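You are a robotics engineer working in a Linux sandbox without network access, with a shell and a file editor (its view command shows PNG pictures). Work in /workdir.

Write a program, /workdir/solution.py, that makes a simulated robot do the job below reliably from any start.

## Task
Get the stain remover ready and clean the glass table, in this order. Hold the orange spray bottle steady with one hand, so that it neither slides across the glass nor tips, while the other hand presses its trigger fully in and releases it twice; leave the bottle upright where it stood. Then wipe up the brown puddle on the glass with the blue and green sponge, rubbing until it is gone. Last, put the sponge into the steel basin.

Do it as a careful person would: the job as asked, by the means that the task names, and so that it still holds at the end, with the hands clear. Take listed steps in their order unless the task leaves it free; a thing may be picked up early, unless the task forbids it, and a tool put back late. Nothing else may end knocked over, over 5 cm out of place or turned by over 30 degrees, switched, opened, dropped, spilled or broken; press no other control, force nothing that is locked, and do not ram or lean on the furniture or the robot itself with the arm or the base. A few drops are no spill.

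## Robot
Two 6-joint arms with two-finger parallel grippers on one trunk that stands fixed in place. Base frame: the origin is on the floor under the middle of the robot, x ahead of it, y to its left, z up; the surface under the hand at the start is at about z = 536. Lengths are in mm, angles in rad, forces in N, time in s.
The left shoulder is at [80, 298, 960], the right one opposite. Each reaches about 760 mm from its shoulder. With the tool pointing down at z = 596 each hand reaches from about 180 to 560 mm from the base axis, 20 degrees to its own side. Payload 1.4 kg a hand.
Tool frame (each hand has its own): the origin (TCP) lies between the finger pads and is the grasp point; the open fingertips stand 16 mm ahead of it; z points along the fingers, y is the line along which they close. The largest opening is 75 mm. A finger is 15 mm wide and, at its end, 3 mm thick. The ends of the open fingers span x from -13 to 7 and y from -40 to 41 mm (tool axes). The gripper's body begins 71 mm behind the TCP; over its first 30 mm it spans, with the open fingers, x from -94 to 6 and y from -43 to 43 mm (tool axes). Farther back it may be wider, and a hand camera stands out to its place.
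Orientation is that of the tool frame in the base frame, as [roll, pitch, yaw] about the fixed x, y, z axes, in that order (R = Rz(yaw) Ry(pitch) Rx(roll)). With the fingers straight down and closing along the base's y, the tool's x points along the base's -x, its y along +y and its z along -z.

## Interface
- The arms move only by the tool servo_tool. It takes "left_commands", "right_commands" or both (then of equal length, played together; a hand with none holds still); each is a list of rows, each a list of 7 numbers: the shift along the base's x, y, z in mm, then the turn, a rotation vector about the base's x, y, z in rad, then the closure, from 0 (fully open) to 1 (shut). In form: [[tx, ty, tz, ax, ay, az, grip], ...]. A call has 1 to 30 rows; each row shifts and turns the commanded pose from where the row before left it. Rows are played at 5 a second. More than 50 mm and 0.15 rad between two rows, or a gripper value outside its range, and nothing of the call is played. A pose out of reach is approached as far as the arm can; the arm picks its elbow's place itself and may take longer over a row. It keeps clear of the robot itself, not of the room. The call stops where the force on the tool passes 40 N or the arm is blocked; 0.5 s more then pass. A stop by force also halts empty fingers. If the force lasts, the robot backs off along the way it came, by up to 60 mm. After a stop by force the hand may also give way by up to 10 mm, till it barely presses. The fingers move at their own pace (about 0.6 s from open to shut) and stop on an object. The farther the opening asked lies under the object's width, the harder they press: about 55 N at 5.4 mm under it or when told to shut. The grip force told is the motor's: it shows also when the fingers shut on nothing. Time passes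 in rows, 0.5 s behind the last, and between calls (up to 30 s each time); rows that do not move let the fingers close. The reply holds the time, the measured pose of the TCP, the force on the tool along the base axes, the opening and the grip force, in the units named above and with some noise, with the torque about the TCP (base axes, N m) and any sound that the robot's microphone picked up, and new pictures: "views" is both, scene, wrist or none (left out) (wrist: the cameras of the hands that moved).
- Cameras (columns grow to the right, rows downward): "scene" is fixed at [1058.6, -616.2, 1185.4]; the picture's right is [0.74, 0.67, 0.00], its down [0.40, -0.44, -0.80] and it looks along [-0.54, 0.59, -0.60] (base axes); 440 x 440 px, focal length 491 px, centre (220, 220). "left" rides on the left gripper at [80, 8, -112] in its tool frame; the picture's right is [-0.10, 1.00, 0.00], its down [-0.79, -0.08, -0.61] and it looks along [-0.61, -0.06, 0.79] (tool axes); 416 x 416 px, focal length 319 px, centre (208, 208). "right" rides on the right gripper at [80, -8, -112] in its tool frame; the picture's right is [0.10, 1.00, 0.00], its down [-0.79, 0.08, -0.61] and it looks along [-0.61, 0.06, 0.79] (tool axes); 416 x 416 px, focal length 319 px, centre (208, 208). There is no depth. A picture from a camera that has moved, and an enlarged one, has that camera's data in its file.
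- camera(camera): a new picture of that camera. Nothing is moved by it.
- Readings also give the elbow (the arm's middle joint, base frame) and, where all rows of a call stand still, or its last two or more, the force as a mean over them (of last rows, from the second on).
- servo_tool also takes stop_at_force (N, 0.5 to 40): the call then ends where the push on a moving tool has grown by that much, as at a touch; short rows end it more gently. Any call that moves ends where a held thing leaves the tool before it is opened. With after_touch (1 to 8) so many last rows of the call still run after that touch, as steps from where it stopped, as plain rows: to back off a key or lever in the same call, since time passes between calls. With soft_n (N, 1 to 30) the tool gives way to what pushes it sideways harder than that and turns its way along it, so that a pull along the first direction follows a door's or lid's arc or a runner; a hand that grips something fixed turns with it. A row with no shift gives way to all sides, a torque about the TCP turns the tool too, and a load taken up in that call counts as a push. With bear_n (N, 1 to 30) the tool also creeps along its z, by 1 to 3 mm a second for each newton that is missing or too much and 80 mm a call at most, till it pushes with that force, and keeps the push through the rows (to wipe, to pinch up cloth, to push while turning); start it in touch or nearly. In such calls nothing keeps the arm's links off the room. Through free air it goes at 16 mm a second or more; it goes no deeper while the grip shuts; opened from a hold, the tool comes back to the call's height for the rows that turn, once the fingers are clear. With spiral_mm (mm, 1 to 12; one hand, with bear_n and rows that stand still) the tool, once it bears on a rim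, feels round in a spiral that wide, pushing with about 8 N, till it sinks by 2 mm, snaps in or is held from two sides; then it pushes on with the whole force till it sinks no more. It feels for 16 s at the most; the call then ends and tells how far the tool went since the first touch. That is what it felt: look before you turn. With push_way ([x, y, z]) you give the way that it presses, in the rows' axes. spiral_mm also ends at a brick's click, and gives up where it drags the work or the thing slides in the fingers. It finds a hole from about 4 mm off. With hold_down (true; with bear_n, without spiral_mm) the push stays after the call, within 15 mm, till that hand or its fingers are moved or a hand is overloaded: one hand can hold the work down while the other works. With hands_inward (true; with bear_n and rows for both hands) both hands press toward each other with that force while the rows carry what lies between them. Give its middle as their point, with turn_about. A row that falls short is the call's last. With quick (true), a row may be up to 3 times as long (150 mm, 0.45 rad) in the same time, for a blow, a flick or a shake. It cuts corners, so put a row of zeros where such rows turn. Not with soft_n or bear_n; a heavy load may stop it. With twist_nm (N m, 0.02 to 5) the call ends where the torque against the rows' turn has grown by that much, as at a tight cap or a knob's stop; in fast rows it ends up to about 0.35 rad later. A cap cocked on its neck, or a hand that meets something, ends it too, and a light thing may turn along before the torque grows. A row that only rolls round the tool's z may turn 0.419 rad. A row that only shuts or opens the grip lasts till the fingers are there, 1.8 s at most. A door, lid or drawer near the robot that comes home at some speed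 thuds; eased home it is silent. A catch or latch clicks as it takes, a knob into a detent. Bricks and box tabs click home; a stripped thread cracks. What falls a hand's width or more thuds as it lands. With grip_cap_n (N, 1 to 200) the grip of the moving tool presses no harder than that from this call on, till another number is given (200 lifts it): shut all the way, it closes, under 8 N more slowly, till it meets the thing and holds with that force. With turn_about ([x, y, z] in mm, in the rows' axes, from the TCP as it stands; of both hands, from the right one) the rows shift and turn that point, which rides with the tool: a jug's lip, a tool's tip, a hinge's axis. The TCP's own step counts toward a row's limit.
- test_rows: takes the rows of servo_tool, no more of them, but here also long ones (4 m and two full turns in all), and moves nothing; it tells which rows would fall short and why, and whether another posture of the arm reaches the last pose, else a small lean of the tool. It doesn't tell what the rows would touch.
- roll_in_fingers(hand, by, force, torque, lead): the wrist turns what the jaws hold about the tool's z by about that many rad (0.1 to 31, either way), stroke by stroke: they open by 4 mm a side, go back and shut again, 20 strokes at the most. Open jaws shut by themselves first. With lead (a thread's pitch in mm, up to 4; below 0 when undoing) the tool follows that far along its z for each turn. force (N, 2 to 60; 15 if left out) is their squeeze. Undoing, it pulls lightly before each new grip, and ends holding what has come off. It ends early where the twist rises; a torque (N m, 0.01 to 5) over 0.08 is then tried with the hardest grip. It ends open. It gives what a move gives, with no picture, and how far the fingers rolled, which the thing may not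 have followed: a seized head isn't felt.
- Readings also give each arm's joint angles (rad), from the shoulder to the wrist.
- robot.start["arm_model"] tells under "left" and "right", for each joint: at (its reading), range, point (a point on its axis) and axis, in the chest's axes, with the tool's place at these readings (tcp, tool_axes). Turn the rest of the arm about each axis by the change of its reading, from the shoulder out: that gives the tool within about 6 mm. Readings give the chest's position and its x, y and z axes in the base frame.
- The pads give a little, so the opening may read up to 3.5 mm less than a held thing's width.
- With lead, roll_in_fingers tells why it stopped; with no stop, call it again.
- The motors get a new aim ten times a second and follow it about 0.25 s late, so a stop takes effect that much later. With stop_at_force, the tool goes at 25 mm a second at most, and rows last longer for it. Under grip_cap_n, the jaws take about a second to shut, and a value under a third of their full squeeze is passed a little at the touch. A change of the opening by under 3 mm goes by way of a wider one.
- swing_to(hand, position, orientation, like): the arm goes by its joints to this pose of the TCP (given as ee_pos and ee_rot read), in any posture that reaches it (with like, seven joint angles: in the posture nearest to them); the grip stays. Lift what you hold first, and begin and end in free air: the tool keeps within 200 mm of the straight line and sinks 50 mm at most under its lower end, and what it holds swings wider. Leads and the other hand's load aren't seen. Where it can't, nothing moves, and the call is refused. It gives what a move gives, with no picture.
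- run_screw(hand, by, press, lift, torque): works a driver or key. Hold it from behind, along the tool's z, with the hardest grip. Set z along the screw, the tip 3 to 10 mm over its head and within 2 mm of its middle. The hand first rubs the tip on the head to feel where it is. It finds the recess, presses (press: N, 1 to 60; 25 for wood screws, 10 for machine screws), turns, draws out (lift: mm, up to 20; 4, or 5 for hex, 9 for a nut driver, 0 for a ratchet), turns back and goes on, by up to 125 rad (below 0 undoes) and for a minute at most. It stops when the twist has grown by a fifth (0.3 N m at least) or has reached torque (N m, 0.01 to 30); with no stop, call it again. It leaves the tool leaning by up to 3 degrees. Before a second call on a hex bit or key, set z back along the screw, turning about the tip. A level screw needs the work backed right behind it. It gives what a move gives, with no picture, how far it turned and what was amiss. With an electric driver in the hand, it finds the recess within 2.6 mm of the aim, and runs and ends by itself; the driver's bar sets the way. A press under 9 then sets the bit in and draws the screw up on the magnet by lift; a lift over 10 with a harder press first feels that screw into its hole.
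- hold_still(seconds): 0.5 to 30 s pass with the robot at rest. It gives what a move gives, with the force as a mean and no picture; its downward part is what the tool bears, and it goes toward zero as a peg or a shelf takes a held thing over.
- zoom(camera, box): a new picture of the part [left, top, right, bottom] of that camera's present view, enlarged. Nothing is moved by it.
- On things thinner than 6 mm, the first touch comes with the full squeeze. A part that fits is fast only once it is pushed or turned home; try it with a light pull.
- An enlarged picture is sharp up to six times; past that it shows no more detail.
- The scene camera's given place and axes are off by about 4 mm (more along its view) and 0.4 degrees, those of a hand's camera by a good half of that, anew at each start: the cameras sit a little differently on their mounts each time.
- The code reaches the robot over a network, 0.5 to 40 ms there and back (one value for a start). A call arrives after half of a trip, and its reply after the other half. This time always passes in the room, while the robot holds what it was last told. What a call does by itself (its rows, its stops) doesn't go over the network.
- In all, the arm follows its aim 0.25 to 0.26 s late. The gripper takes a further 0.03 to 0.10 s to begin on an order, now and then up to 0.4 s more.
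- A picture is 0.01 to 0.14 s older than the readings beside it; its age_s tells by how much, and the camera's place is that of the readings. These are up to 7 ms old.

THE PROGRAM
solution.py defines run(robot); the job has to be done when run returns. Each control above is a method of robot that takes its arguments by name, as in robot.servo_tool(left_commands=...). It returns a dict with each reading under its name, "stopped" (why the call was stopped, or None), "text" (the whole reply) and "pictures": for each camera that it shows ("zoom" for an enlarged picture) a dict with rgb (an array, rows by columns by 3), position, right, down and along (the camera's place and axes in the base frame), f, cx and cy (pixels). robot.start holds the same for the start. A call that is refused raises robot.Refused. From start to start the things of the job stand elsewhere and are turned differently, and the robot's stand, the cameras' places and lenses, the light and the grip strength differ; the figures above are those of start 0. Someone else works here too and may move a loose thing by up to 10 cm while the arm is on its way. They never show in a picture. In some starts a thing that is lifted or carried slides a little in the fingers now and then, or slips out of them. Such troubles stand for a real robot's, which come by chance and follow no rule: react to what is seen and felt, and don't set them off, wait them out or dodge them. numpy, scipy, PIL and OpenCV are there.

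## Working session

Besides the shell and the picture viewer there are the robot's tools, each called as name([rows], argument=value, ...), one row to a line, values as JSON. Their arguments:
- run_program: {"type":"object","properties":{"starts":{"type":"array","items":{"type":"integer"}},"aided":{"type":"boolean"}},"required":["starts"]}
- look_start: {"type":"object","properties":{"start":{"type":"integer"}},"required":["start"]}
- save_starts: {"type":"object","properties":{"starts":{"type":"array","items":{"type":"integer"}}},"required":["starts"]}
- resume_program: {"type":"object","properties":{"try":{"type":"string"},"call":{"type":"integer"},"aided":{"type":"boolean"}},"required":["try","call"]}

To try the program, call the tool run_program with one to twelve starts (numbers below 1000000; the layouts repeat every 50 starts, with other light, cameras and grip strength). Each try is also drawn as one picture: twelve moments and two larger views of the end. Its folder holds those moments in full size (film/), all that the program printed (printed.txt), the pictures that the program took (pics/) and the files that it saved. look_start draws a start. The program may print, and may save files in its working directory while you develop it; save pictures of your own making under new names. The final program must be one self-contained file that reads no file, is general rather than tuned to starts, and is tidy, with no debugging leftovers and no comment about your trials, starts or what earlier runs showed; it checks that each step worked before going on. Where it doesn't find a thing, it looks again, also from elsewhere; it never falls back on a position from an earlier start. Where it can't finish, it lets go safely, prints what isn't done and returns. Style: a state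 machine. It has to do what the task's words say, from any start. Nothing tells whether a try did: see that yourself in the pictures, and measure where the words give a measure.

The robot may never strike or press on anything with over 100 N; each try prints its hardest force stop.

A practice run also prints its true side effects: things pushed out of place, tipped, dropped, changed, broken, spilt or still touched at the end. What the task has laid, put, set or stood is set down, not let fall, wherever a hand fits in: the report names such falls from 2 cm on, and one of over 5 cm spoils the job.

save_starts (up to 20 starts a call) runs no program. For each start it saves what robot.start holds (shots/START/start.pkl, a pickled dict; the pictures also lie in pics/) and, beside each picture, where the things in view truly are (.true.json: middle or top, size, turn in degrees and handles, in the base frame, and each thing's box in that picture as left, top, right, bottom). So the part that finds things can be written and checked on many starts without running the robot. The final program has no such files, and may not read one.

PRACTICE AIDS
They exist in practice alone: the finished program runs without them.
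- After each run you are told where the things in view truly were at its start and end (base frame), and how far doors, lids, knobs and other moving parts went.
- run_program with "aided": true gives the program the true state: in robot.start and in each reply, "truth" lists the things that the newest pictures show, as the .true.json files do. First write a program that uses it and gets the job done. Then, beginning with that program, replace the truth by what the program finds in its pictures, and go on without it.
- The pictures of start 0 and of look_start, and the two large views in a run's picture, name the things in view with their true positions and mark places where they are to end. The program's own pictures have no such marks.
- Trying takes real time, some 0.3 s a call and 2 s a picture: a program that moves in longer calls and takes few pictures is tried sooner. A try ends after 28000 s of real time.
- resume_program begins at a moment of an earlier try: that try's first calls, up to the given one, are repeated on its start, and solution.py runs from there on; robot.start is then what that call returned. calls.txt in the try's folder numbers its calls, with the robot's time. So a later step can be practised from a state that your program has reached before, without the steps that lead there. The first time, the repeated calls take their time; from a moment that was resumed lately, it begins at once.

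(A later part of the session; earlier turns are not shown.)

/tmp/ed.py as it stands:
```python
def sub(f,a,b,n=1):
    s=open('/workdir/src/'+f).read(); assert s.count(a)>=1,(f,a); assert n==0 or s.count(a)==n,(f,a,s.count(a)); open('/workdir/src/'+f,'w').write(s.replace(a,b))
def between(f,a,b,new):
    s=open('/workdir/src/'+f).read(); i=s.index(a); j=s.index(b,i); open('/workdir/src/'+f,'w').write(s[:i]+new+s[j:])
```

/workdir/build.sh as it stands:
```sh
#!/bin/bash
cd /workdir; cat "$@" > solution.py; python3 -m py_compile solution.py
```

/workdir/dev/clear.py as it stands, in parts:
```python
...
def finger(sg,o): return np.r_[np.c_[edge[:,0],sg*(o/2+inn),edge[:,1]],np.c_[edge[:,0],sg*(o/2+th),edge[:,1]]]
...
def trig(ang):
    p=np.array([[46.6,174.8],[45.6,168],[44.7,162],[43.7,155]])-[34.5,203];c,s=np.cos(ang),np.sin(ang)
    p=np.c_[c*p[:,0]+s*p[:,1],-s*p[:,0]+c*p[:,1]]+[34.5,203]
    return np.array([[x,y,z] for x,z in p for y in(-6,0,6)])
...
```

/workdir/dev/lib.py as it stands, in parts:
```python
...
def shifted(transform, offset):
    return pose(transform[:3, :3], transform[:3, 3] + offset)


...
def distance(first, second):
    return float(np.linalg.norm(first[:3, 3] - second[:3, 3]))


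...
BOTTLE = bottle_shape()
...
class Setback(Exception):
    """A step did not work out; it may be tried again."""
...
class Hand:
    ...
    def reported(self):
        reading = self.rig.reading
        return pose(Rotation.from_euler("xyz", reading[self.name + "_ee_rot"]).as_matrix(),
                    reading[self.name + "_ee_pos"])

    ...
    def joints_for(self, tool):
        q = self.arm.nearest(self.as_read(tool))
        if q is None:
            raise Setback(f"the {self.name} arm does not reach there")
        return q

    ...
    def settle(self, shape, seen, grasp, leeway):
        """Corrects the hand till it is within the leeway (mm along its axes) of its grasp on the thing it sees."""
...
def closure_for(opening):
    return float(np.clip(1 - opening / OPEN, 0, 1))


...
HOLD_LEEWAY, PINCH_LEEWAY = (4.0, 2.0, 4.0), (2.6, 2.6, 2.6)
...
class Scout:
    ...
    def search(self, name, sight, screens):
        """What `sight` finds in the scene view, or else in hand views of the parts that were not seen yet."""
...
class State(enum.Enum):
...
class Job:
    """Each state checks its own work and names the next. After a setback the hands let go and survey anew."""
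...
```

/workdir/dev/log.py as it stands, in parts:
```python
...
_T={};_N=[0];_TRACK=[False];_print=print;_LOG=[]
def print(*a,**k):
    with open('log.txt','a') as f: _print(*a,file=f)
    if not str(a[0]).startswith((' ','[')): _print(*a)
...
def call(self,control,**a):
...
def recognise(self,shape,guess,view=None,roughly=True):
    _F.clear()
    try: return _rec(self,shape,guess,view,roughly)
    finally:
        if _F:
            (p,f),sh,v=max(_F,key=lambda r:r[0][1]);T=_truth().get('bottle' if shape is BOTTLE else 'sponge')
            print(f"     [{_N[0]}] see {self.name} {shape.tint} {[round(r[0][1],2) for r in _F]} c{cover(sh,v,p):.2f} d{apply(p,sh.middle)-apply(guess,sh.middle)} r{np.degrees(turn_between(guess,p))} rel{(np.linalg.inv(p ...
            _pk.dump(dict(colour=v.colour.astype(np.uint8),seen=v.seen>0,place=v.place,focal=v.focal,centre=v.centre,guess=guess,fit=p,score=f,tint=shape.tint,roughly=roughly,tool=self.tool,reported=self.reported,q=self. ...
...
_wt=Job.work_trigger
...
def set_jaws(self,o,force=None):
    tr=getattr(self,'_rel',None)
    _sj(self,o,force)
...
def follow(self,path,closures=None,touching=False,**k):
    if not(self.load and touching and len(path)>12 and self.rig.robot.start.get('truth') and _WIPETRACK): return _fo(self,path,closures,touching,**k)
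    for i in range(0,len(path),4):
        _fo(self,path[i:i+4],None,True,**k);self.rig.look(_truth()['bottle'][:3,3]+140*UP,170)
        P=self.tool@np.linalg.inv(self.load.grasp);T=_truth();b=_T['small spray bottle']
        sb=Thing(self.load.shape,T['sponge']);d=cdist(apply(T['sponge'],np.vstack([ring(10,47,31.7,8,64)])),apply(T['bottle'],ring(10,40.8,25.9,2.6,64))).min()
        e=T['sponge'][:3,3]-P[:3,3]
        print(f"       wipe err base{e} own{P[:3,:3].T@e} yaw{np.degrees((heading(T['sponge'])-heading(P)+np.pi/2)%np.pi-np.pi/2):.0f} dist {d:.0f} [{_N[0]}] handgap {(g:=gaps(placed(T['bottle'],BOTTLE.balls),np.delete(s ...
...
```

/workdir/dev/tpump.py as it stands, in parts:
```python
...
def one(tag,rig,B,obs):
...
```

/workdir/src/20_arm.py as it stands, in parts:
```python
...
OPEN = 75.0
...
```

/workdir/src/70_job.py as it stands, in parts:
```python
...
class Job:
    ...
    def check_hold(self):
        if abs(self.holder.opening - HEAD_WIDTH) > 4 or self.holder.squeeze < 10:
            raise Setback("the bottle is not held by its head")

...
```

```bash
cd /workdir; cat > dev/creep.py <<'E'
import glob,re,sys,numpy as np
np.set_printoptions(suppress=True,precision=0,linewidth=220)
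for f in sorted(sum((glob.glob(f'/workdir/runs/{p}*/log.txt') for p in sys.argv[1:]),[])):
    t=open(f).read().split('find_puddle')[0]
    P=[np.array(m[1] and m[1].split(',') or m[2].split(','),float)[:2] for m in re.finditer(r'B\[([^\]]*)\]|trigger .* \[([^\]]*)\]',t)]
    y=re.search(r'B\[[^\]]*\] (\S+)',t)
    if not y: continue
    a=np.radians(float(y[1])+180);R=np.array([[np.cos(a),np.sin(a)],[-np.sin(a),np.cos(a)]])
    h=re.findall(r'home (\w+) \[([^\]]*)\] z (\[[^\]]*\]) (\(.*\))?',t)
    print(f.split('/')[3][4:].ljust(8),' '.join('%3.0f,%2.0f'%tuple(R@(p-P[0])) for p in P[1:]),'|',h[0][0][0],h[0][2],h[1][3] if len(h)>1 else '')
E
echo "hold pinch in1 out1 (see) in2 out2 (-) release; x toward nozzle"; python3 dev/creep.py 034 039 040 042 044; grep -h "Setback" runs/045*/log.txt
```

```text
hold pinch in1 out1 (see) in2 out2 (-) release; x toward nozzle
start1    -0, 1  -0, 1  -0, 1  -4,-0  -4,-0  -4, 1  -6,-1  -6,-1  -7,-3 | r [-0.34, -0.0, -0.94] (+1, 24,-14, -0)
start12    1, 1   1, 1   1, 3   0, 2   0, 2   1, 4  -0, 3  -0, 3  -0, 3 | r [0.98, 0.0, -0.17] (-1, 12, 21,-10)
start14   -1, 1  -1, 1  -0, 2  -0,-1  -0,-1   0, 0   0, 0   0, 0  -0,-1 | l [-0.87, -0.0, -0.5] (-1,  0, 14,-10)
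start17    1,-1   1,-1   1, 1   1,-1   1,-1   1,-1   0,-2   0,-2   0,-2 | r [0.77, 0.0, -0.64] (-1,  8, 28,-10)
start2     0, 0   0, 0   1, 0   1, 1   1, 1  -0, 2  -1, 3  -1, 3   1, 4 | r [0.87, 0.0, -0.5] (+1, 24,-14, 20)
start23    0, 0   0, 0   0, 0  -2,-0  -2,-0  -1, 1  -3, 1  -3, 1  -3, 1 | l [-0.34, -0.0, -0.94] (-1,  4,  7,  0)
start26   -1, 1  -1, 1   1,-1  -1,-1  -1,-1   1,-1  -1, 1  -1, 1  -1, 1 | l [0.17, 0.0, -0.98] (-1,  8, 14, -0)
start3     0, 0   0, 0   3,-0   2,-2   2,-2   3,-1   2,-2   2,-2   2,-2 | r [0.34, 0.0, -0.94] (+1, 24, -0, 10)
start4     0, 0   0, 0   1,-0  -1, 0  -1, 0   0, 0  -1,-1  -1,-1  -1,-1 | r [-0.34, -0.0, -0.94] (-1,  8,  7, -0)
start7     0, 0   0, 0   2, 1   0, 0   0, 0   2, 0   0, 0   0, 0   0, 0 | r [0.34, 0.0, -0.94] (-1,  8, 14, -0)
start8     0, 0   0, 0   0, 1   0, 1   0, 1   0, 2   1, 3   1, 3   1, 3 | r [0.64, 0.0, -0.77] (-1,  0,  0, 10)
start9     0, 0   0, 0  -0,-3  -0,-3  -0,-3   0,-4  -0,-3  -0,-3  -0,-3 | r [-0.77, -0.0, -0.64] (-1,  4, 21,-10)
start0     0, 0   0, 0  -1, 1  -2, 3  -2, 3  -1, 3  -3, 5  -3, 5  -3, 5 | r [0.98, 0.0, -0.17] (+1, 24, -7, -0)
start11   -0, 1  -0, 1  -0, 1  -0, 1  -0, 1   0, 1  -2, 1  -2, 1  -1, 2  -2, 2  -2, 2  -3, 2 | r [-0.87, -0.0, -0.5] (+1, 24, 14, 10)
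start16    1,-1  -0,-1   2,-1  -0,-1  -0,-1   1,-2  -0,-1  -0,-1  -0,-1 | l [0.77, 0.0, -0.64] (-1,  4, 14, -0)
start18    0, 0   0, 0   0, 0   0,-1   0,-1   1,-2   0,-2   0,-2   2,-3 | l [0.87, 0.0, -0.5] (+1, 24,-14, -0)
start19    0, 0   0, 0   1,-1  -1,-1  -1,-1   1,-1   0,-1   0,-1   1,-2 | r [-0.34, -0.0, -0.94] (-1,  8,  7, -0)
start20   -1,-2  -1,-1  -1,-2  -0,-3  -0,-3  -0,-3  -0,-4  -0,-4  -0,-4 | r [-0.98, -0.0, -0.17] (-1, 12,  0, 10)
start26    0, 0   0, 0   1,-1  -1,-1  -1,-1   1,-2  -1,-1  -1,-1  -1,-1 | l [0.17, 0.0, -0.98] (-1,  8, 14, -0)
start7     0, 0   0, 0   2, 0   1, 1   1, 1   2, 2   1, 1   1, 1   1, 1 | r [0.34, 0.0, -0.94] (-1,  8, 14, -0)
start0     0, 0   0, 0   0, 0  -2, 2  -2, 2  -1, 3  -3, 4  -3, 4  -3, 5 | r [0.98, 0.0, -0.17] (+1, 24, -7, -0)
start11   -1,-0  -1,-0  -0,-1  -4, 2  -4, 2  -2, 1  -4, 3  -4, 3  -4, 4 | r [-0.64, -0.0, -0.77] (+1, 16, 14, -0)
start18    0, 0   0, 0   1,-1   1,-2   1,-2   1,-2   1,-3   1,-3   2,-3 | l [0.87, 0.0, -0.5] (+1, 24,-14, -0)
start21   -0, 1  -0, 1  -1, 2  -3, 2  -4, 1  -4, 3  -5, 2  -5, 2  -4, 1 | r [0.17, 0.0, -0.98] (+1, 24, -7, 20)
start22   -1,-1  -1,-1  -1,-1  -4,-1  -4,-1  -4,-1  -6,-0  -6,-0  -6, 1 | l [-0.5, -0.0, -0.87] (-1,  8, 21,-10)
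start24   -0,-1  -0,-1   1,-1  -2,-2  -2,-2  -1,-2  -3,-2  -3,-2  -4,-1 | r [-0.17, -0.0, -0.98] (+1, 32, -7,  0)
start25    0, 0  -1, 2  -0, 1  -0, 3  -1, 8  -1, 8  -1, 9  -1, 9   0, 8 | l [0.98, 0.0, -0.17] (-1, 20,  7, -0)
start26    0, 0   0, 0   0,-1  -1,-1  -1,-1   1,-2  -1,-2  -1,-2  -1,-2 | l [0.17, 0.0, -0.98] (-1,  8, 14, -0)
start27    0, 0   0, 0   0, 0  -2,-0  -2,-0  -3, 1  -3, 0  -3, 0  -3,-1 | r [0.17, 0.0, -0.98] (+1, 48, -7, 10)
start28    0, 0  -1,-1   0, 0  -2, 0  -2, 0  -1, 1  -2, 1  -2, 1  -2, 1 | l [-0.34, -0.0, -0.94] (-1,  4,  0, 10)
start29    0, 0  -3, 2  -3, 2  -3, 2  -3, 2  -3, 3  -3, 1  -3, 1  -2, 1  -2, 1  -2, 1  -1, 0 | r [-0.77, -0.0, -0.64] (-1,  4, 28,-10)
start14    0, 0   0, 0   0, 1  -0,-1  -0,-1  -0,-1  -0,-1  -0,-1  -1,-2 | l [-0.87, -0.0, -0.5] (-1,  0, 14,-10)
start21    0, 0   0, 0  -0, 1  -4, 0  -4, 1  -4, 1  -6, 1  -6, 1  -5, 2 | r [0.17, 0.0, -0.98] (+1, 24, -7, 20)
start22    0, 0   0, 0   0, 0  -4, 0  -4, 0  -4,-1  -7,-1  -7,-1  -7,-1 | l [-0.5, -0.0, -0.87] (-1,  8, 21,-10)
start9    -1, 1  -1, 1   0, 0  -0,-1  -0,-1  -0,-3  -1,-2  -1,-2   0,-2 | r [-0.77, -0.0, -0.64] (-1,  4, 21,-10)
start21    0, 0   0, 0  -0, 1  -2,-0  -2,-0  -4, 1  -6, 0  -6, 0  -5, 1 | r [0.17, 0.0, -0.98] (+1, 24, -7, 20)
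start22    0, 0   0, 0  -1, 1  -3, 1  -3, 1  -2, 1  -4, 1  -4, 1  -5, 2 | l [-0.5, -0.0, -0.87] (-1,  8, 21,-10)
start6     0, 1   0, 1  -1, 1  -2, 1  -2, 1  -1, 1  -3, 1  -3, 1  -2, 1 | r [-0.77, -0.0, -0.64] (-1,  0,  7, -0)
```

```bash
cd /workdir; cat > dev/pumplog.py <<'E'

def _st(self):
    for c in ('scene',self.presser.name):
        self.rig.call('camera',camera=c)
    b=_T['small spray bottle'];t=_T['small spray bottle trigger']
    return np.array([self.holder.reported[:3,3],self.presser.reported[:3,3],b['centre'],t['centre']]),b
def work_trigger(self,widths,spans):
    R=self.scout.bottle.place[:3,:3];a,_=_st(self);o=self.presser.opening;q0=self.holder.q;p0=self.presser.q
    _wt(self,widths,spans)
    b,B=_st(self);d=(b-a)@R;p=self.pinch
    want=(np.clip(spans[-1],p.pressed-1,p.released)-np.clip(o,p.pressed-1,p.released))/2*p.across
    F=lambda h:np.array(self.rig.reading[h.name+'_contact_force'])@R
    print(f" PUMP {'in ' if widths[-1]<40 else 'out'} want{want} presser{d[1]} holder{d[0]} bottle{d[2]} yaw{B['yaw']} tilt{B['tilt']} open{self.presser.opening} ({p.released:.0f},{p.pressed:.0f}) Fh{F(self.holder)} Fp{F(self.presser)} dqh{1000*(self.holder.q-q0)}")
Job.work_trigger=work_trigger
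def find_puddle(self):
    print('find_puddle');return State.DONE
Job.find_puddle=find_puddle
E
./build.sh src/[0-9]* dev/log.py dev/pumplog.py
```

```text
(no output)
```

run_program(starts=[22,21,105,102,101,25], aided=true)

```text
start 22: the program ran to its end; ended at 86 s after 82 calls; force stops 0; side effects: sponge was laid on the spill, not wiped over it; picture: runs/046_start22/film.png
truly, at the start (base frame, mm): small spray bottle middle [562.0, 96.0, 648.0], turned 57.0 degrees; small spray bottle trigger middle [545.0, 71.0, 716.0], turned to -0.0 degrees (shut 0.0, open 20.0); sponge middle [455.0, 252.0, 552.0]; steel basin middle [535.0, -279.0, 575.0], turned 144.0 degrees
truly, at the end (base frame, mm): small spray bottle middle [566.0, 102.0, 648.0], turned 57.0 degrees; small spray bottle trigger middle [549.0, 77.0, 716.0], turned to -0.0 degrees (shut 0.0, open 20.0); sponge middle [455.0, 252.0, 552.0]; steel basin middle [535.0, -279.0, 575.0], turned 144.0 degrees
truly, parts that move: small spray bottle trigger turns from 0 (shut) to 20 (open) degrees: -0 at the start, -0 to 20 on the way, -0 at the end
find_puddle
Not done: the puddle is not gone; the sponge is not in the basin.

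start 21: the program ran to its end; ended at 85 s after 84 calls; force stops 0; side effects: sponge was laid on the spill, not wiped over it; picture: runs/046_start21/film.png
truly, at the start (base frame, mm): small spray bottle middle [410.0, -121.0, 648.0], turned 152.0 degrees; small spray bottle trigger middle [437.0, -135.0, 716.0], turned to -0.0 degrees (shut 0.0, open 20.0); sponge middle [626.0, 228.0, 552.0]; steel basin middle [676.0, -208.0, 575.0], turned 2.0 degrees
truly, at the end (base frame, mm): small spray bottle middle [406.0, -117.0, 648.0], turned 153.0 degrees; small spray bottle trigger middle [434.0, -131.0, 716.0], turned to -0.0 degrees (shut 0.0, open 20.0); sponge middle [626.0, 228.0, 552.0]; steel basin middle [676.0, -208.0, 575.0], turned 2.0 degrees
truly, parts that move: small spray bottle trigger turns from 0 (shut) to 20 (open) degrees: -0 at the start, -0 to 20 on the way, -0 at the end
find_puddle
Not done: the puddle is not gone; the sponge is not in the basin.

start 105: the program ran to its end; ended at 103 s after 93 calls; force stops 0; side effects: sponge was laid on the spill, not wiped over it; picture: runs/046_start105/film.png
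truly, at the start (base frame, mm): small spray bottle middle [508.0, -33.0, 648.0], turned -51.0 degrees; small spray bottle trigger middle [489.0, -9.0, 716.0], turned to -0.0 degrees (shut 0.0, open 20.0); sponge middle [537.0, 186.0, 552.0]; steel basin middle [678.0, -243.0, 575.0], turned 69.0 degrees
truly, at the end (base frame, mm): small spray bottle middle [511.0, -34.0, 648.0], turned -51.0 degrees; small spray bottle trigger middle [492.0, -10.0, 716.0], turned to -0.0 degrees (shut 0.0, open 20.0); sponge middle [537.0, 186.0, 552.0]; steel basin middle [678.0, -243.0, 575.0], turned 69.0 degrees
truly, parts that move: small spray bottle trigger turns from 0 (shut) to 20 (open) degrees: -0 at the start, -0 to 20 on the way, -0 at the end
find_puddle
Not done: the puddle is not gone; the sponge is not in the basin.

start 102: the program ran to its end; ended at 83 s after 93 calls; force stops 0; side effects: sponge was laid on the spill, not wiped over it; picture: runs/046_start102/film.png
truly, at the start (base frame, mm): small spray bottle middle [602.0, 59.0, 648.0], turned 176.0 degrees; small spray bottle trigger middle [633.0, 57.0, 716.0], turned to -0.0 degrees (shut 0.0, open 20.0); sponge middle [578.0, 272.0, 552.0]; steel basin middle [570.0, -215.0, 575.0], turned 32.0 degrees
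truly, at the end (base frame, mm): small spray bottle middle [603.0, 65.0, 648.0], turned 176.0 degrees; small spray bottle trigger middle [634.0, 63.0, 716.0], turned to -0.0 degrees (shut 0.0, open 20.0); sponge middle [578.0, 272.0, 552.0]; steel basin middle [570.0, -215.0, 575.0], turned 32.0 degrees
truly, parts that move: small spray bottle trigger turns from 0 (shut) to 20 (open) degrees: -0 at the start, -0 to 20 on the way, -0 at the end
find_puddle
Not done: the puddle is not gone; the sponge is not in the basin.

start 101: the program ran to its end; ended at 91 s after 89 calls; force stops 0; side effects: sponge was laid on the spill, not wiped over it; picture: runs/046_start101/film.png
truly, at the start (base frame, mm): small spray bottle middle [434.0, -18.0, 648.0], turned 135.0 degrees; small spray bottle trigger middle [456.0, -40.0, 716.0], turned to -0.0 degrees (shut 0.0, open 20.0); sponge middle [524.0, 149.0, 552.0]; steel basin middle [487.0, -317.0, 575.0], turned -162.0 degrees
truly, at the end (base frame, mm): small spray bottle middle [427.0, -19.0, 648.0], turned 136.0 degrees; small spray bottle trigger middle [449.0, -41.0, 716.0], turned to -0.0 degrees (shut 0.0, open 20.0); sponge middle [524.0, 149.0, 552.0]; steel basin middle [487.0, -317.0, 575.0], turned -162.0 degrees
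truly, parts that move: small spray bottle trigger turns from 0 (shut) to 20 (open) degrees: -0 at the start, -0 to 20 on the way, -0 at the end
find_puddle
Not done: the puddle is not gone; the sponge is not in the basin.

start 25: the program ran to its end; ended at 105 s after 102 calls; force stops 0; side effects: sponge was laid on the spill, not wiped over it; picture: runs/046_start25/film.png
truly, at the start (base frame, mm): small spray bottle middle [641.0, 29.0, 648.0], turned 131.0 degrees; small spray bottle trigger middle [660.0, 6.0, 716.0], turned to -0.0 degrees (shut 0.0, open 20.0); sponge middle [572.0, 240.0, 552.0]; steel basin middle [526.0, -212.0, 575.0], turned 99.0 degrees
truly, at the end (base frame, mm): small spray bottle middle [641.0, 28.0, 648.0], turned 130.0 degrees; small spray bottle trigger middle [661.0, 4.0, 716.0], turned to -0.0 degrees (shut 0.0, open 20.0); sponge middle [572.0, 240.0, 552.0]; steel basin middle [526.0, -212.0, 575.0], turned 99.0 degrees
truly, parts that move: small spray bottle trigger turns from 0 (shut) to 20 (open) degrees: -0 at the start, -0 to 20 on the way, -0 at the end
find_puddle
Not done: the puddle is not gone; the sponge is not in the basin.
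```

```bash
cd /workdir; for d in runs/046*; do echo $d; grep -E "PUMP|home|miss" $d/log.txt | cut -c1-230| sed 's/  */ /g'; done
```

```text
runs/046_start101
 home right [ 6.7 0. 214.3] z [-0.34, -0.0, -0.94] room0.25 gap24
 miss [ 0.6 0.1 -0.3] [0.2 0.2 0.4]
 home left [ 14.6 0.1 157.4] z [0.22, 0.89, -0.41] (+1, 24,-14, -0) m 4.9 room0.26 gap19
 miss [ 1.2 -0.3 -0.1] [ 0.5 0.4 -0.7]
 PUMP in want[-6. 1.5 -0. ] presser[-6.1 1.7 -1. ] holder[ 1.1 0.3 -0.1] bottle[ 1.4 -0. 1. ] yaw135.0 tilt0 open47.7 (61,50) Fh[ 0.1 -1.6 -0.3] Fp[ 4.6 -3.1 -4.8] dqh[ 1.1 0.8 -1.8 -1. 9. 5.2]
 PUMP out want[ 6. -1.5 0. ] presser[ 4.5 -1.2 -1.2] holder[-1.8 -1.3 0.1] bottle[-2.1 -2.1 0. ] yaw136.0 tilt0 open74.7 (61,50) Fh[ 0.5 -1.8 0.1] Fp[-5.7 1.7 3.5] dqh[ 1.2 0.6 -1.1 8.4 -5.5 -5.1]
 PUMP in want[-6. 1.5 -0. ] presser[-5.8 2. 0. ] holder[-0.1 0.6 0.1] bottle[-0.7 0.7 1. ] yaw136.0 tilt0 open47.3 (61,50) Fh[-0.8 -1.1 -0.1] Fp[ 6.5 -3. -2.7] dqh[ 1.4 1.4 -3.4 0.8 2.8 1.7]
 PUMP out want[ 6. -1.5 0. ] presser[ 6.8 -2.7 -0.6] holder[-1.4 -2.1 -0.2] bottle[-1.4 -2.8 0. ] yaw136.0 tilt1 open74.9 (61,50) Fh[-1. -2.1 0.4] Fp[ 6.6 -2.9 -3.5] dqh[ 1.1 -1.8 4.7 3.8 -3.5 2.7]
runs/046_start102
 home right [-10.3 0. 210.8] z [0.87, 0.0, -0.5] room0.46 gap26
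 miss [-2. -0. 1.2] [0.5 0.1 0.5]
 home left [ 13.3 4.9 169.3] z [0.22, -0.89, -0.41] (+1, 24,-14, 20) m 6.2 room0.10 gap16
 miss [ 0.1 -0.3 -0.1] [ 0.3 -0.1 0. ]
 PUMP in want[-5.5 -0.5 -1.8] presser[-3. 1.2 -2.3] holder[-0.5 0.3 0.2] bottle[-0.1 1. 1. ] yaw176.0 tilt1 open56.7 (66,56) Fh[-0.4 0.1 0.4] Fp[-1.5 -0.5 0. ] dqh[ 2.3 0.1 1.1 -2.8 5.7 -1.9]
 PUMP out want[4.6 0.4 1.5] presser[6.8 1.8 2.5] holder[0. 0.9 0. ] bottle[0.9 2.1 0. ] yaw176.0 tilt1 open74.5 (66,56) Fh[-0.4 1.7 -0.1] Fp[-4.9 0.1 1.8] dqh[ 0.2 0.6 -0.2 -3.2 -3.5 -0.7]
 PUMP in want[-5.5 -0.5 -1.8] presser[-3.6 -0.3 -3. ] holder[-1.3 0.9 0. ] bottle[-1.1 1.9 0. ] yaw176.0 tilt1 open56.5 (66,56) Fh[-2. 0.1 0.5] Fp[ 8.5 -1.5 -3.6] dqh[ 3.4 -0.6 3. -3.7 3.8 -2.5]
 PUMP out want[4.7 0.5 1.5] presser[6.2 1.8 1.9] holder[-0.3 0.9 0.2] bottle[-0.1 1. 0. ] yaw176.0 tilt1 open74.7 (66,56) Fh[-0.8 0.6 -0.1] Fp[-7.3 -1.1 3.8] dqh[ 0.5 -0.5 0.4 -1.1 -3. 1.5]
runs/046_start105
 home right [ 7.5 0. 214. ] z [-0.5, -0.0, -0.87] room0.26 gap65
 miss [ 0.4 -0.8 0.9] [-0.1 0.3 0.1]
 home left [ 15.8 0.4 151. ] z [-0.36, -0.93, 0.0] (-1, 0, 21, -0) m 6.9 room0.18 gap23
 miss [ 0.1 0.1 -0.6] [-0.2 0.6 -0.1]
 PUMP in want[-5. 1.9 -0. ] presser[-5. 2.9 -1.3] holder[-0.1 -0. 0.1] bottle[-0.8 0.6 0. ] yaw-50.0 tilt0 open51.3 (62,52) Fh[-0.1 -4.1 0. ] Fp[ 3.5 -0.8 2.8] dqh[ -1.1 -1.8 2.7 -5.2 -3. -16.7]
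 PUMP out want[ 5. -1.9 0. ] presser[ 3.7 -2.1 0.5] holder[-1.3 -0.8 0.1] bottle[-2. -0.9 0. ] yaw-51.0 tilt0 open75.0 (62,52) Fh[-0.2 -3.4 -0.5] Fp[-2.3 -0.6 -4. ] dqh[-0.9 2.6 -4.7 2.7 4.8 14.7]
 PUMP in want[-5. 1.9 -0. ] presser[-4.7 2.4 -1. ] holder[1. 0.3 0. ] bottle[1.4 0.1 1. ] yaw-51.0 tilt0 open49.9 (62,52) Fh[-0.8 -4.5 0.3] Fp[ 4.2 -1.1 2.8] dqh[-0. -2.1 2.9 -1. -6.3 -4. ]
 PUMP out want[ 5. -1.9 0. ] presser[ 6.4 -1.7 -0.5] holder[-1.3 -0.4 -0.1] bottle[-2. -0.9 0. ] yaw-51.0 tilt1 open74.3 (62,52) Fh[-1.3 5.2 0. ] Fp[-1.4 -0. -4.9] dqh[-2.7 3.3 -6.4 4. -0.7 5. ]
runs/046_start21
 home right [ 4.1 0. 214.5] z [0.17, 0.0, -0.98] room0.80 gap31
 miss [-0. -0.2 0.1] [-0.2 0.1 0.1]
 home left [ 13.4 1.5 170.3] z [0.11, -0.91, -0.41] (+1, 24, -7, 20) m 6.8 room0.23 gap26
 miss [-0.2 -0.9 -0.6] [ 0.3 -0.1 0. ]
 PUMP in want[-5.6 0.1 -1.8] presser[-4.6 0.8 -3.3] holder[-1.5 1.1 0.6] bottle[-0.5 0.9 1. ] yaw153.0 tilt1 open55.4 (66,55) Fh[-1. 1.5 0.9] Fp[ 8.1 -0. -4.9] dqh[ 7. -1.1 -1.1 0.3 2.5 -14.9]
 PUMP out want[ 5.1 -0.1 1.7] presser[ 5.3 -0.4 0.6] holder[-1.6 -0.3 -0.3] bottle[-2.7 0.8 0. ] yaw153.0 tilt0 open75.2 (66,55) Fh[-0.8 -0.2 0.1] Fp[-4.9 -0.5 3.4] dqh[-1.6 -0.9 4.5 -0.7 -9.5 3. ]
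 PUMP in want[-5.6 0.1 -1.8] presser[-4. 1.3 -3.1] holder[-1.4 0.4 0.7] bottle[0. 0. 1.] yaw153.0 tilt1 open56.2 (66,55) Fh[-2.6 0.3 0.7] Fp[ 8.6 -0.2 0. ] dqh[ 3.2 -1.6 0.1 2.3 -1.4 -5.8]
 PUMP out want[ 4.7 -0.1 1.6] presser[5.2 0.6 2. ] holder[-0.7 -0.4 -0.3] bottle[-1.4 0.4 0. ] yaw153.0 tilt0 open75.1 (66,55) Fh[-1.1 -0.5 -0.2] Fp[-5.5 -0.4 2.9] dqh[-3.1 1.9 -0.6 3.2 -8.3 3.6]
runs/046_start22
 home left [ 7.5 0. 214. ] z [-0.5, -0.0, -0.87] room0.03 gap60
 miss [ 0.1 0.1 -0.3] [-0. -0.6 -0.2]
 home right [ 12.2 -2. 148. ] z [-0.35, 0.92, -0.14] (-1, 8, 21,-10) m 7.0 room0.27 gap15
 miss [-0.1 0.3 -1.3] [ 0.6 -0.5 -0.1]
 PUMP in want[-5.9 -2.1 1.1] presser[-7.5 -3.3 0.1] holder[-0.4 0.1 0. ] bottle[-1.4 0.3 0. ] yaw56.0 tilt0 open48.9 (61,49) Fh[-0.1 -0.3 -0.2] Fp[ 7.2 -1.2 2.8] dqh[ -1. 2.1 -4.4 0.2 -1.3 -11.4]
 PUMP out want[ 5.7 2. -1.1] presser[ 5.2 2.1 -1.3] holder[-1.2 0. 0. ] bottle[-2.2 -0.2 0. ] yaw56.0 tilt0 open74.9 (61,49) Fh[-0.5 0.5 0.3] Fp[-2.2 0.4 -2.6] dqh[-1. 1.4 -2.1 1.1 4.1 5.3]
 PUMP in want[-5.9 -2.1 1.1] presser[-6.8 -3.5 -1.4] holder[-1.3 0.2 0. ] bottle[-2.2 -0.2 0. ] yaw56.0 tilt0 open49.7 (61,49) Fh[-2.3 -0.4 0.4] Fp[ 8.9 -1.1 4.2] dqh[ -3.1 -2.9 5.5 -7.8 -2.6 -12.1]
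 PUMP out want[ 5.3 1.9 -1. ] presser[ 5.1 2.8 -1.7] holder[-1.4 -0.6 0.2] bottle[-1.4 0.3 0. ] yaw57.0 tilt0 open75.1 (61,49) Fh[ 0.2 -0.6 -0.4] Fp[-6.2 -0.5 -4.8] dqh[-1.1 -0.5 1.1 2.8 5.5 9.4]
runs/046_start25
 home left [-26.9 0. 207.1] z [0.98, 0.0, -0.17] room0.30 gap60
 miss [2.2 1.7 0.4] [ 0.2 -0.2 0.3]
 home right [ 15.8 -9.4 149.1] z [-0.11, 0.93, -0.34] (-1, 20, 7, -0) m 3.3 room0.36 gap7
 miss [ 0.8 -0.3 -0.3] [-0.1 -0.1 0.1]
 PUMP in want[-5.7 -0.7 -0. ] presser[-4.7 -1.6 -1.1] holder[-0.1 -0.7 -0.2] bottle[ 0.8 -0.7 0. ] yaw130.0 tilt0 open51.4 (62,52) Fh[-0.2 0.7 -0.3] Fp[2.2 5.3 0.2] dqh[-0.4 0.8 -0.7 -0.3 -6.4 -2.4]
 PUMP out want[5.2 0.6 0. ] presser[7.2 0.8 0.3] holder[ 0.2 -0.1 0. ] bottle[0. 0. 0.] yaw130.0 tilt0 open74.5 (62,52) Fh[ 0.4 -0.3 0.7] Fp[-1.4 -3. 2.6] dqh[ 0.1 0.4 -0.9 0.4 -0.9 0.2]
 PUMP in want[-5.7 -0.7 -0. ] presser[-5.9 -1.6 -0.6] holder[-0.4 -1. 0.2] bottle[ 0.8 -0.7 0. ] yaw130.0 tilt0 open51.2 (62,52) Fh[-0.7 0.1 0. ] Fp[ 3.1 6.7 -4.3] dqh[-0.5 -1.2 2. -0.8 -7.5 -2.5]
 PUMP out want[5.3 0.7 0. ] presser[7.1 0.7 0.4] holder[0. 0.5 0. ] bottle[0. 0. 0.] yaw130.0 tilt0 open74.9 (62,52) Fh[ 0. -0.1 1.1] Fp[-1.1 -3.8 1.9] dqh[-0.2 0.3 -0.6 0.1 2.8 2.7]
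```

```bash
cd /workdir; grep -l "hold_down\|bear_n" dev/*.py runs/*/solution.py | tr '\n' ' '; grep -n "hold_down" dev/*.py runs/*/solution.py | cut -c1-260 | head; cat dev/exp_fric.py | head -40; ls; ls *.md 2>/dev/null
```

```text
dev/exp_wipe.py dev/log.py runs/015_start13/solution.py runs/016_start13/solution.py runs/016_start15/solution.py runs/016_start19/solution.py runs/016_start23/solution.py runs/025_start1/solution.py runs/025_start20/solution.py runs/025_start25/solution.py runs/025_start5/solution.py runs/026_start1/solution.py runs/026_start18/solution.py runs/026_start22/solution.py runs/026_start24/solution.py runs/026_start27/solution.py runs/026_start5/solution.py runs/027_start10/solution.py runs/027_start12/solution.py runs/027_start20/solution.py runs/027_start22/solution.py runs/027_start24/solution.py runs/027_start25/solution.py runs/027_start27/solution.py runs/027_start5/solution.py runs/029_start22/solution.py runs/029_start24/solution.py runs/029_start5/solution.py runs/030_start22/solution.py runs/030_start5/solution.py runs/031_start13/solution.py runs/031_start18/solution.py runs/031_start19/solution.py runs/031_start22/solution.py runs/031_start24/solution.py runs/031_start5/solution.py runs/032_start13/solution.py runs/032_start19/solution.py runs/032_start3/solution.py runs/032_start5/solution.py runs/033_start0/solution.py runs/033_start10/solution.py runs/033_start11/solution.py runs/033_start13/solution.py runs/033_start15/solution.py runs/033_start16/solution.py runs/033_start5/solution.py runs/033_start6/solution.py runs/034_start1/solution.py runs/034_start12/solution.py runs/034_start14/solution.py runs/034_start17/solution.py runs/034_start2/solution.py runs/034_start23/solution.py runs/034_start26/solution.py runs/034_start3/solution.py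 runs/034_start4/solution.py runs/034_start7/solution.py runs/034_start8/solution.py runs/034_start9/solution.py runs/039_start0/solution.py runs/039_start11/solution.py runs/039_start16/solution.py runs/039_start18/solution.py runs/039_start19/solution.py runs/039_start20/solution.py runs/039_start26/solution.py runs/039_start7/solution.py runs/040_start0/solution.py runs/040_start11/solution.py runs/040_start18/solution.py runs/040_start21/solution.py runs/040_start22/solution.py runs/040_start24/solution.py runs/040_start25/solution.py runs/040_start26/solution.py runs/040_start27/solution.py runs/040_start28/solution.py runs/040_start29/solution.py runs/041_start21/solution.py runs/042_start14/solution.py runs/042_start21/solution.py runs/042_start22/solution.py runs/042_start9/solution.py runs/043_start22/solution.py runs/044_start21/solution.py runs/044_start22/solution.py runs/044_start6/solution.py runs/045_start100/solution.py runs/045_start101/solution.py runs/045_start102/solution.py runs/045_start103/solution.py runs/045_start104/solution.py runs/045_start105/solution.py runs/045_start106/solution.py runs/045_start107/solution.py runs/045_start108/solution.py runs/045_start109/solution.py runs/045_start110/solution.py runs/045_start111/solution.py runs/046_start101/solution.py runs/046_start102/solution.py runs/046_start105/solution.py runs/046_start21/solution.py runs/046_start22/solution.py runs/046_start25/solution.py runs/025_start1/solution.py:954:        self.play([self.command] * 8, [self.closure] * 8, bear_n=force, push_way=[0, 0, -1], hold_down=True)
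runs/025_start20/solution.py:954:        self.play([self.command] * 8, [self.closure] * 8, bear_n=force, push_way=[0, 0, -1], hold_down=True)
runs/025_start25/solution.py:954:        self.play([self.command] * 8, [self.closure] * 8, bear_n=force, push_way=[0, 0, -1], hold_down=True)
runs/025_start5/solution.py:954:        self.play([self.command] * 8, [self.closure] * 8, bear_n=force, push_way=[0, 0, -1], hold_down=True)
def run(robot):
    import pickle
    s=robot.start;log=[]
    rd=lambda r,h:pose(Rotation.from_euler('xyz',r[h+'_ee_rot']).as_matrix(),r[h+'_ee_pos'])
    A={h:Arm(s,h) for h in('left','right')};cmd={h:rd(s,h) for h in A}
    def go(T,nmin=1,hold=0):
        n=max(nmin,*[int(max(distance(cmd[h],T[h])/35,angle(cmd[h],T[h])/0.13))+1 for h in A])
        rows={h+'_commands':[[*((T[h][:3,3]-cmd[h][:3,3])/n),*(turn_between(cmd[h],T[h])/n),0]]*n+[[0]*7]*hold for h in A}
        r=robot.servo_tool(**rows);cmd.update(T)
        for h in A: log.append((h,T[h],rd(r,h),A[h].solve(T[h])[0],np.array(r[h+'_joint angles'])[JOINTS],r[h+'_contact_force'],r['time'],r['stopped']))
    rng=np.random.default_rng(0)
    D=np.diag([-1.,1,-1])
    for p,t,y in(((420,330,760),0,0),((580,330,720),70,0.4),((350,330,700),20,0)):
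        base={h:pose(turn(UP*y*A[h].side)@turn(-Y*np.radians(t))@D,np.array(p)*[1,A[h].side,1]) for h in A}
        go(base);go(base,hold=4)
        q0={h:A[h].solve(base[h])[0] for h in A}
        sg=rng.choice([-1,1],6)
        for a in [0.01,0.02,0.03,0.04,0.06,0.055,0.05,0.045,0.04,0.035,0.03,0.025,0.02,0.01,0,-0.05,-0.04,-0.03,-0.02,-0.01,0,0.05,0]:
            go({h:A[h].tool(q0[h]+sg*a) for h in A})
        go(cmd,hold=10)
    pickle.dump(log,open('out.pkl','wb'))
__pycache__
a.png
build.sh
dev
m0.png
m1.png
m2.png
pics
rect.py
runs
shots
solution.py
src
start0
summ.py
```

```bash
cd /workdir; for d in runs/025*; do echo $d; cat $d/log.txt $d/printed.txt 2>/dev/null| grep -E "B\[|trigger|! " | head -9 | cut -c1-250; done; cat dev/exp_joint.py | head -30
```

```text
runs/025_start1
    bottle [421.5 -11.3] err[-6.6  0.8] -0d basin [ 480. -318.] err[-7. -1.] 0d sponge [519.5 150.6] err[-4.5  1.6] -1d B[434.0, -18.0, 648.0] 135.0 0
    bottle [421.5 -11.3] err[-6.6  0.8] -0d basin [ 480. -318.] err[-7. -1.] 0d sponge [519.5 150.6] err[-4.5  1.6] -1d B[434.0, -18.0, 648.0] 135.0 0
    bottle [421.5 -11.4] err[-6.6  0.8] -0d basin [ 480. -318.] err[-7. -1.] 0d sponge [519.5 150.6] err[-4.5  1.6] -1d B[434.0, -18.0, 648.0] 135.0 0
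    bottle [421.5 -11.4] err[-6.6  0.8] -0d basin [ 480. -318.] err[-7. -1.] 0d sponge [519.5 150.6] err[-4.5  1.6] -1d B[434.0, -18.0, 648.0] 135.0 0
    bottle [421.5 -11.4] err[-6.6  0.8] -0d basin [ 480. -318.] err[-7. -1.] 0d sponge [519.5 150.6] err[-4.5  1.6] -0d B[434.0, -18.0, 648.0] 135.0 0
    bottle [421.5 -11.4] err[-6.6  0.8] -0d basin [ 480. -318.] err[-7. -1.] 0d sponge [519.5 150.6] err[-4.5  1.6] -0d B[434.0, -18.0, 648.0] 135.0 0
    bottle [421.5 -11.3] err[-6.6  0.8] -0d basin [ 480. -318.] err[-7. -1.] 0d sponge [519.4 150.6] err[-4.6  1.6] -1d B[434.0, -18.0, 648.0] 135.0 0
    bottle [421.5 -11.3] err[-6.6  0.8] -0d basin [ 480. -318.] err[-7. -1.] 0d sponge [519.4 150.6] err[-4.6  1.6] -1d B[434.0, -18.0, 648.0] 135.0 0
Not done: the trigger is not pressed twice; the puddle is not gone; the sponge is not in the basin.
runs/025_start20
    bottle [593.  181.1] err[0.2 9. ] -0d basin [ 522. -256.] err[4. 9.] 0d sponge [548.5 419.1] err[2.5 9.1] 0d B[591.0, 164.0, 648.0] 77.0 0
       ~28 right rows7 B[589.0, 165.0, 649.0] 77.0 1 trig-0.0 open23.8 23.3 L[328.9, 331.0, 899.4] [2.0, -0.7, -0.4] R[578.7, 143.5, 762.0] [0.6, 0.9, 0.9]
       ~29 right rows8 B[593.0, 170.0, 649.0] 78.0 0 trig-0.0 open23.8 23.5 L[328.8, 331.0, 899.4] [2.6, 0.4, -0.2] R[582.6, 149.3, 760.5] [1.6, -0.2, 3.5]
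    bottle [593.  181.1] err[-1.7  3. ] -1d basin [ 522. -256.] err[4. 9.] 0d sponge [548.5 419.1] err[2.5 9.1] 0d B[593.0, 170.0, 649.0] 78.0 0 holder right 23.8 23.5
[29] t=35 reach_trigger
       ~47 left rows3 B[596.0, 174.0, 649.0] 78.0 1 trig-0.0 open67.8 0.0 L[587.6, 170.6, 685.2] [-1.3, 0.7, -1.0] R[584.5, 153.3, 759.4] [-5.0, -3.9, 8.1]
    B[596.0, 174.0, 649.0] 78.0 1
       ~48 left rows7 B[596.0, 174.0, 649.0] 79.0 1 trig20.0 open47.7 44.2 L[588.2, 180.2, 682.7] [-0.3, -0.8, 2.0] R[584.6, 153.4, 759.5] [-3.9, -3.5, 8.1]
     trigger 47.7 44.2 62.0 49.4 20.0 [596.0, 174.0, 649.0]
runs/025_start25
    bottle [639.3  44.3] err[3.8 9. ] -0d basin [ 534. -198.] err[ 8. 14.] 0d sponge [576.5 247.5] err[4.5 7.5] 0d B[641.0, 29.0, 648.0] 131.0 0
       ~30 left rows7 B[640.0, 28.0, 648.0] 129.0 0 trig-0.0 open24.0 25.3 L[604.4, 55.8, 755.0] [-1.6, 0.8, 1.2] R[329.8, -329.1, 901.0] [1.9, 0.0, 0.5]
       ~31 left rows8 B[646.0, 24.0, 648.0] 127.0 0 trig-0.0 open24.0 25.3 L[609.9, 51.5, 752.7] [-5.2, 1.5, 8.0] R[329.8, -329.1, 901.0] [1.5, 0.1, 0.0]
    bottle [639.3  44.3] err[-1.7 13.7] 4d basin [ 534. -198.] err[ 8. 14.] 0d sponge [576.5 247.5] err[4.5 7.5] 0d B[646.0, 24.0, 648.0] 127.0 0 holder left 24.0 25.3
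[31] t=41 reach_trigger
       ~51 right rows3 B[649.0, 22.0, 649.0] 127.0 1 trig-0.0 open67.9 0.1 L[612.5, 49.2, 752.0] [-3.7, 1.6, 8.1] R[657.8, 7.1, 673.7] [0.6, 0.2, -2.1]
    B[649.0, 22.0, 649.0] 127.0 1
       ~52 right rows7 B[649.0, 20.0, 649.0] 126.0 2 trig20.0 open51.6 45.0 L[611.6, 48.3, 752.2] [-2.9, 1.0, 6.8] R[653.1, 9.8, 673.2] [8.1, 1.1, -0.7]
     trigger 51.6 45.0 61.9 51.5 20.0 [649.0, 20.0, 649.0]
runs/025_start5
    bottle [517.4 -31.2] err[4.2 8.3] -0d basin [ 682. -234.] err[4. 9.] 0d sponge [541.8 194.6] err[4.8 8.6] -0d B[508.0, -33.0, 648.0] -51.0 0
    bottle [517.4 -31.2] err[4.2 8.3] -0d basin [ 682. -234.] err[4. 9.] 0d sponge [541.8 194.6] err[4.8 8.6] -0d B[508.0, -33.0, 648.0] -51.0 0
    bottle [517.5 -31.1] err[4.3 8.3] 0d basin [ 682. -234.] err[4. 9.] 0d sponge [541.8 194.6] err[4.8 8.6] -0d B[508.0, -33.0, 648.0] -51.0 0
    bottle [517.5 -31.1] err[4.3 8.3] 0d basin [ 682. -234.] err[4. 9.] 0d sponge [541.8 194.6] err[4.8 8.6] -0d B[508.0, -33.0, 648.0] -51.0 0
    bottle [517.4 -31.2] err[4.2 8.3] -0d basin [ 682. -234.] err[4. 9.] 0d sponge [541.8 194.6] err[4.8 8.6] -0d B[508.0, -33.0, 648.0] -51.0 0
    bottle [517.4 -31.2] err[4.2 8.3] -0d basin [ 682. -234.] err[4. 9.] 0d sponge [541.8 194.6] err[4.8 8.6] -0d B[508.0, -33.0, 648.0] -51.0 0
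    bottle [517.5 -31.1] err[4.3 8.3] 0d basin [ 682. -234.] err[4. 9.] 0d sponge [541.9 194.6] err[4.9 8.6] -0d B[508.0, -33.0, 648.0] -51.0 0
    bottle [517.5 -31.1] err[4.3 8.3] 0d basin [ 682. -234.] err[4. 9.] 0d sponge [541.9 194.6] err[4.9 8.6] -0d B[508.0, -33.0, 648.0] -51.0 0
Not done: the trigger is not pressed twice; the puddle is not gone; the sponge is not in the basin.


import pickle
def run(robot):
    rig=Rig(robot);sc=Scout(rig)
    T={t['name']:t for t in robot.start['truth']}
    b=T['small spray bottle'];B=standing(*b['centre'][:2],np.radians(b['yaw']+180));B=shifted(B,-8.3*B[:3,0])
    out=[]
    for h in rig.hands: sc.park(h)
    h=rig.left
    tool=h.facing(pointing_down(B[:3,3]+[-70,90,310],-0.6),B[:3,3]+110*UP,1)
    h.travel(tool,sc.obstacles());seen=h.recognise(BOTTLE,B)
    base=h.arm.solve(h.command)[0]
    amp=np.array([1,2.0,1.4,1.4,1.4,1.4])/1000
    seq=[0,12,-12,-10,-8,-6,-4,-2,0,2,4,6,8,10,12,10,8,6,4,2,0,-2,-4,-6,-8,-10,-12,0,12,0,-12,'w',0,'w',12,'w']
    for k,s in enumerate(seq):
        if s=='w': rig.call('hold_still',seconds=1.0)
        else: aim=base+s*amp;h.play([h.arm.tool(aim)],[0])
        rec=dict(s=s,aim=aim,q=h.q,rep=h.reported,F=rig.reading['left_contact_force'],M=rig.reading['left_ft_torque'])
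        if k%2==0 and k<28: seen=h.recognise(BOTTLE,seen,roughly=False);rec['seen']=seen
        out.append(rec)
    pickle.dump(out,open('joint.pkl','wb'))
```

```bash
cd /workdir; rm -rf /tmp/src_046; cp -r src /tmp/src_046; PYTHONPATH=/tmp python3 - <<'E'
from ed import *
between('70_job.py','    def work_trigger','    def release','''    def work_trigger(self, widths, spans):
        """Takes the fingers through these widths, and the hand along as the spans over neck and trigger ask."""
        hand, pinch = self.presser, self.pinch
        tools = [shifted(pinch.tool, (span - pinch.released) / 2 * pinch.across) for span in spans]
        hand.follow([hand.joints_for(self.bottle_seen @ tool) for tool in tools],
                    [closure_for(width) for width in widths], touching=True, lead=0.9, grip_cap_n=45)

    def pump(self):
        """One stroke, in steps of over 3 mm, since the jaws reach a nearer width by way of a wider one.

        On the way back the hand keeps ahead, or the trigger's spring would push the bottle after the finger.
        """
        hand, pinch = self.presser, self.pinch
        self.check_hold()
        hand.set_jaws(pinch.released + 6)
        widths = np.append(np.arange(pinch.released + 1, 34, -5), 30)
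        self.work_trigger(widths, np.clip(widths + 1.5, pinch.pressed - 1, pinch.released))
        fully_in = hand.squeeze > 25 and 35 < hand.opening < pinch.pressed + 1.5
        self.presses += fully_in
        widths = np.append(np.arange(hand.opening + 3.5, pinch.released + 5, 5), OPEN)
        spans = np.minimum(widths + 5, pinch.released + 4)
        self.work_trigger([30, 30, *widths], [pinch.pressed + 1, pinch.pressed + 1, *spans])
        if not fully_in:
            raise Setback("the trigger did not go fully in")
        if hand.opening < pinch.released + 4:
            raise Setback("the trigger is not released")
        if self.presses == self.PRESSES:
            return State.RELEASE
        seen = hand.recognise(BOTTLE, self.bottle_seen, roughly=False)
        if distance(seen @ pinch.tool, self.bottle_seen @ pinch.tool) > 4:
            self.bottle_seen = hand.settle(BOTTLE, seen, pinch.tool, PINCH_LEEWAY)
        return State.PUMP

''')
E
python3 - <<'E'
s=open('/workdir/dev/pumplog.py').read()
i=s.index('    want=');j=s.index('\n',i)
s=s[:i]+"    want=(self.bottle_seen@shifted(p.tool,(spans[-1]-p.released)/2*p.across)-self.presser.tool)[:3,3]@-R\n    if not _B0: _B0.append(a[2])"+s[j:]
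i=s.index('    print(f" PUMP');j=s.index('\n',i)
s=s[:i]+"""    print(f" PUMP {'in ' if widths[-1]<40 else 'out'} off{want} holder{d[0]} bottle{((b[2]-_B0[0])@R)[:2]} tilt{B['tilt']} trig{_T['small spray bottle trigger'].get('now')} open{self.presser.opening} ({p.released:.0f},{p.pressed:.0f}) Fp{F(self.presser)}")"""+s[j:]
open('/workdir/dev/pumplog.py','w').write('\n_B0=[]'+s.replace("print('find_puddle');","print(' find_puddle');"))
E
cat > dev/pumpsum.py <<'E'
import glob,re,sys,numpy as np
M=[]
for f in sorted(glob.glob(f'/workdir/runs/{sys.argv[1]}*/log.txt')):
    t=open(f).read();P=re.findall(r'PUMP (\w+) +off\[([^\]]*)\] holder\[([^\]]*)\] bottle\[([^\]]*)\] tilt(\S+) trig(\S+)',t)
    if not P: print(f,'none');continue
    B=np.array([p[3].split() for p in P],float);M.append(np.linalg.norm(B,axis=1).max())
    print(f.split('/')[3][9:].ljust(4),'bottle',' '.join('%4.1f,%4.1f'%tuple(b) for b in B),'| off',' '.join('%4.1f,%4.1f,%4.1f'%tuple(map(float,p[1].split())) for p in P),'tilt',max(p[4] for p in P),'trig',min(float(p[5]) for p in P if p[0]=='in'),t.count('Setback') or '')
print('max excursion mean %.1f max %.1f'%(np.mean(M),max(M)))
E
./build.sh src/[0-9]* dev/log.py dev/pumplog.py
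```

```text
(no output)
```

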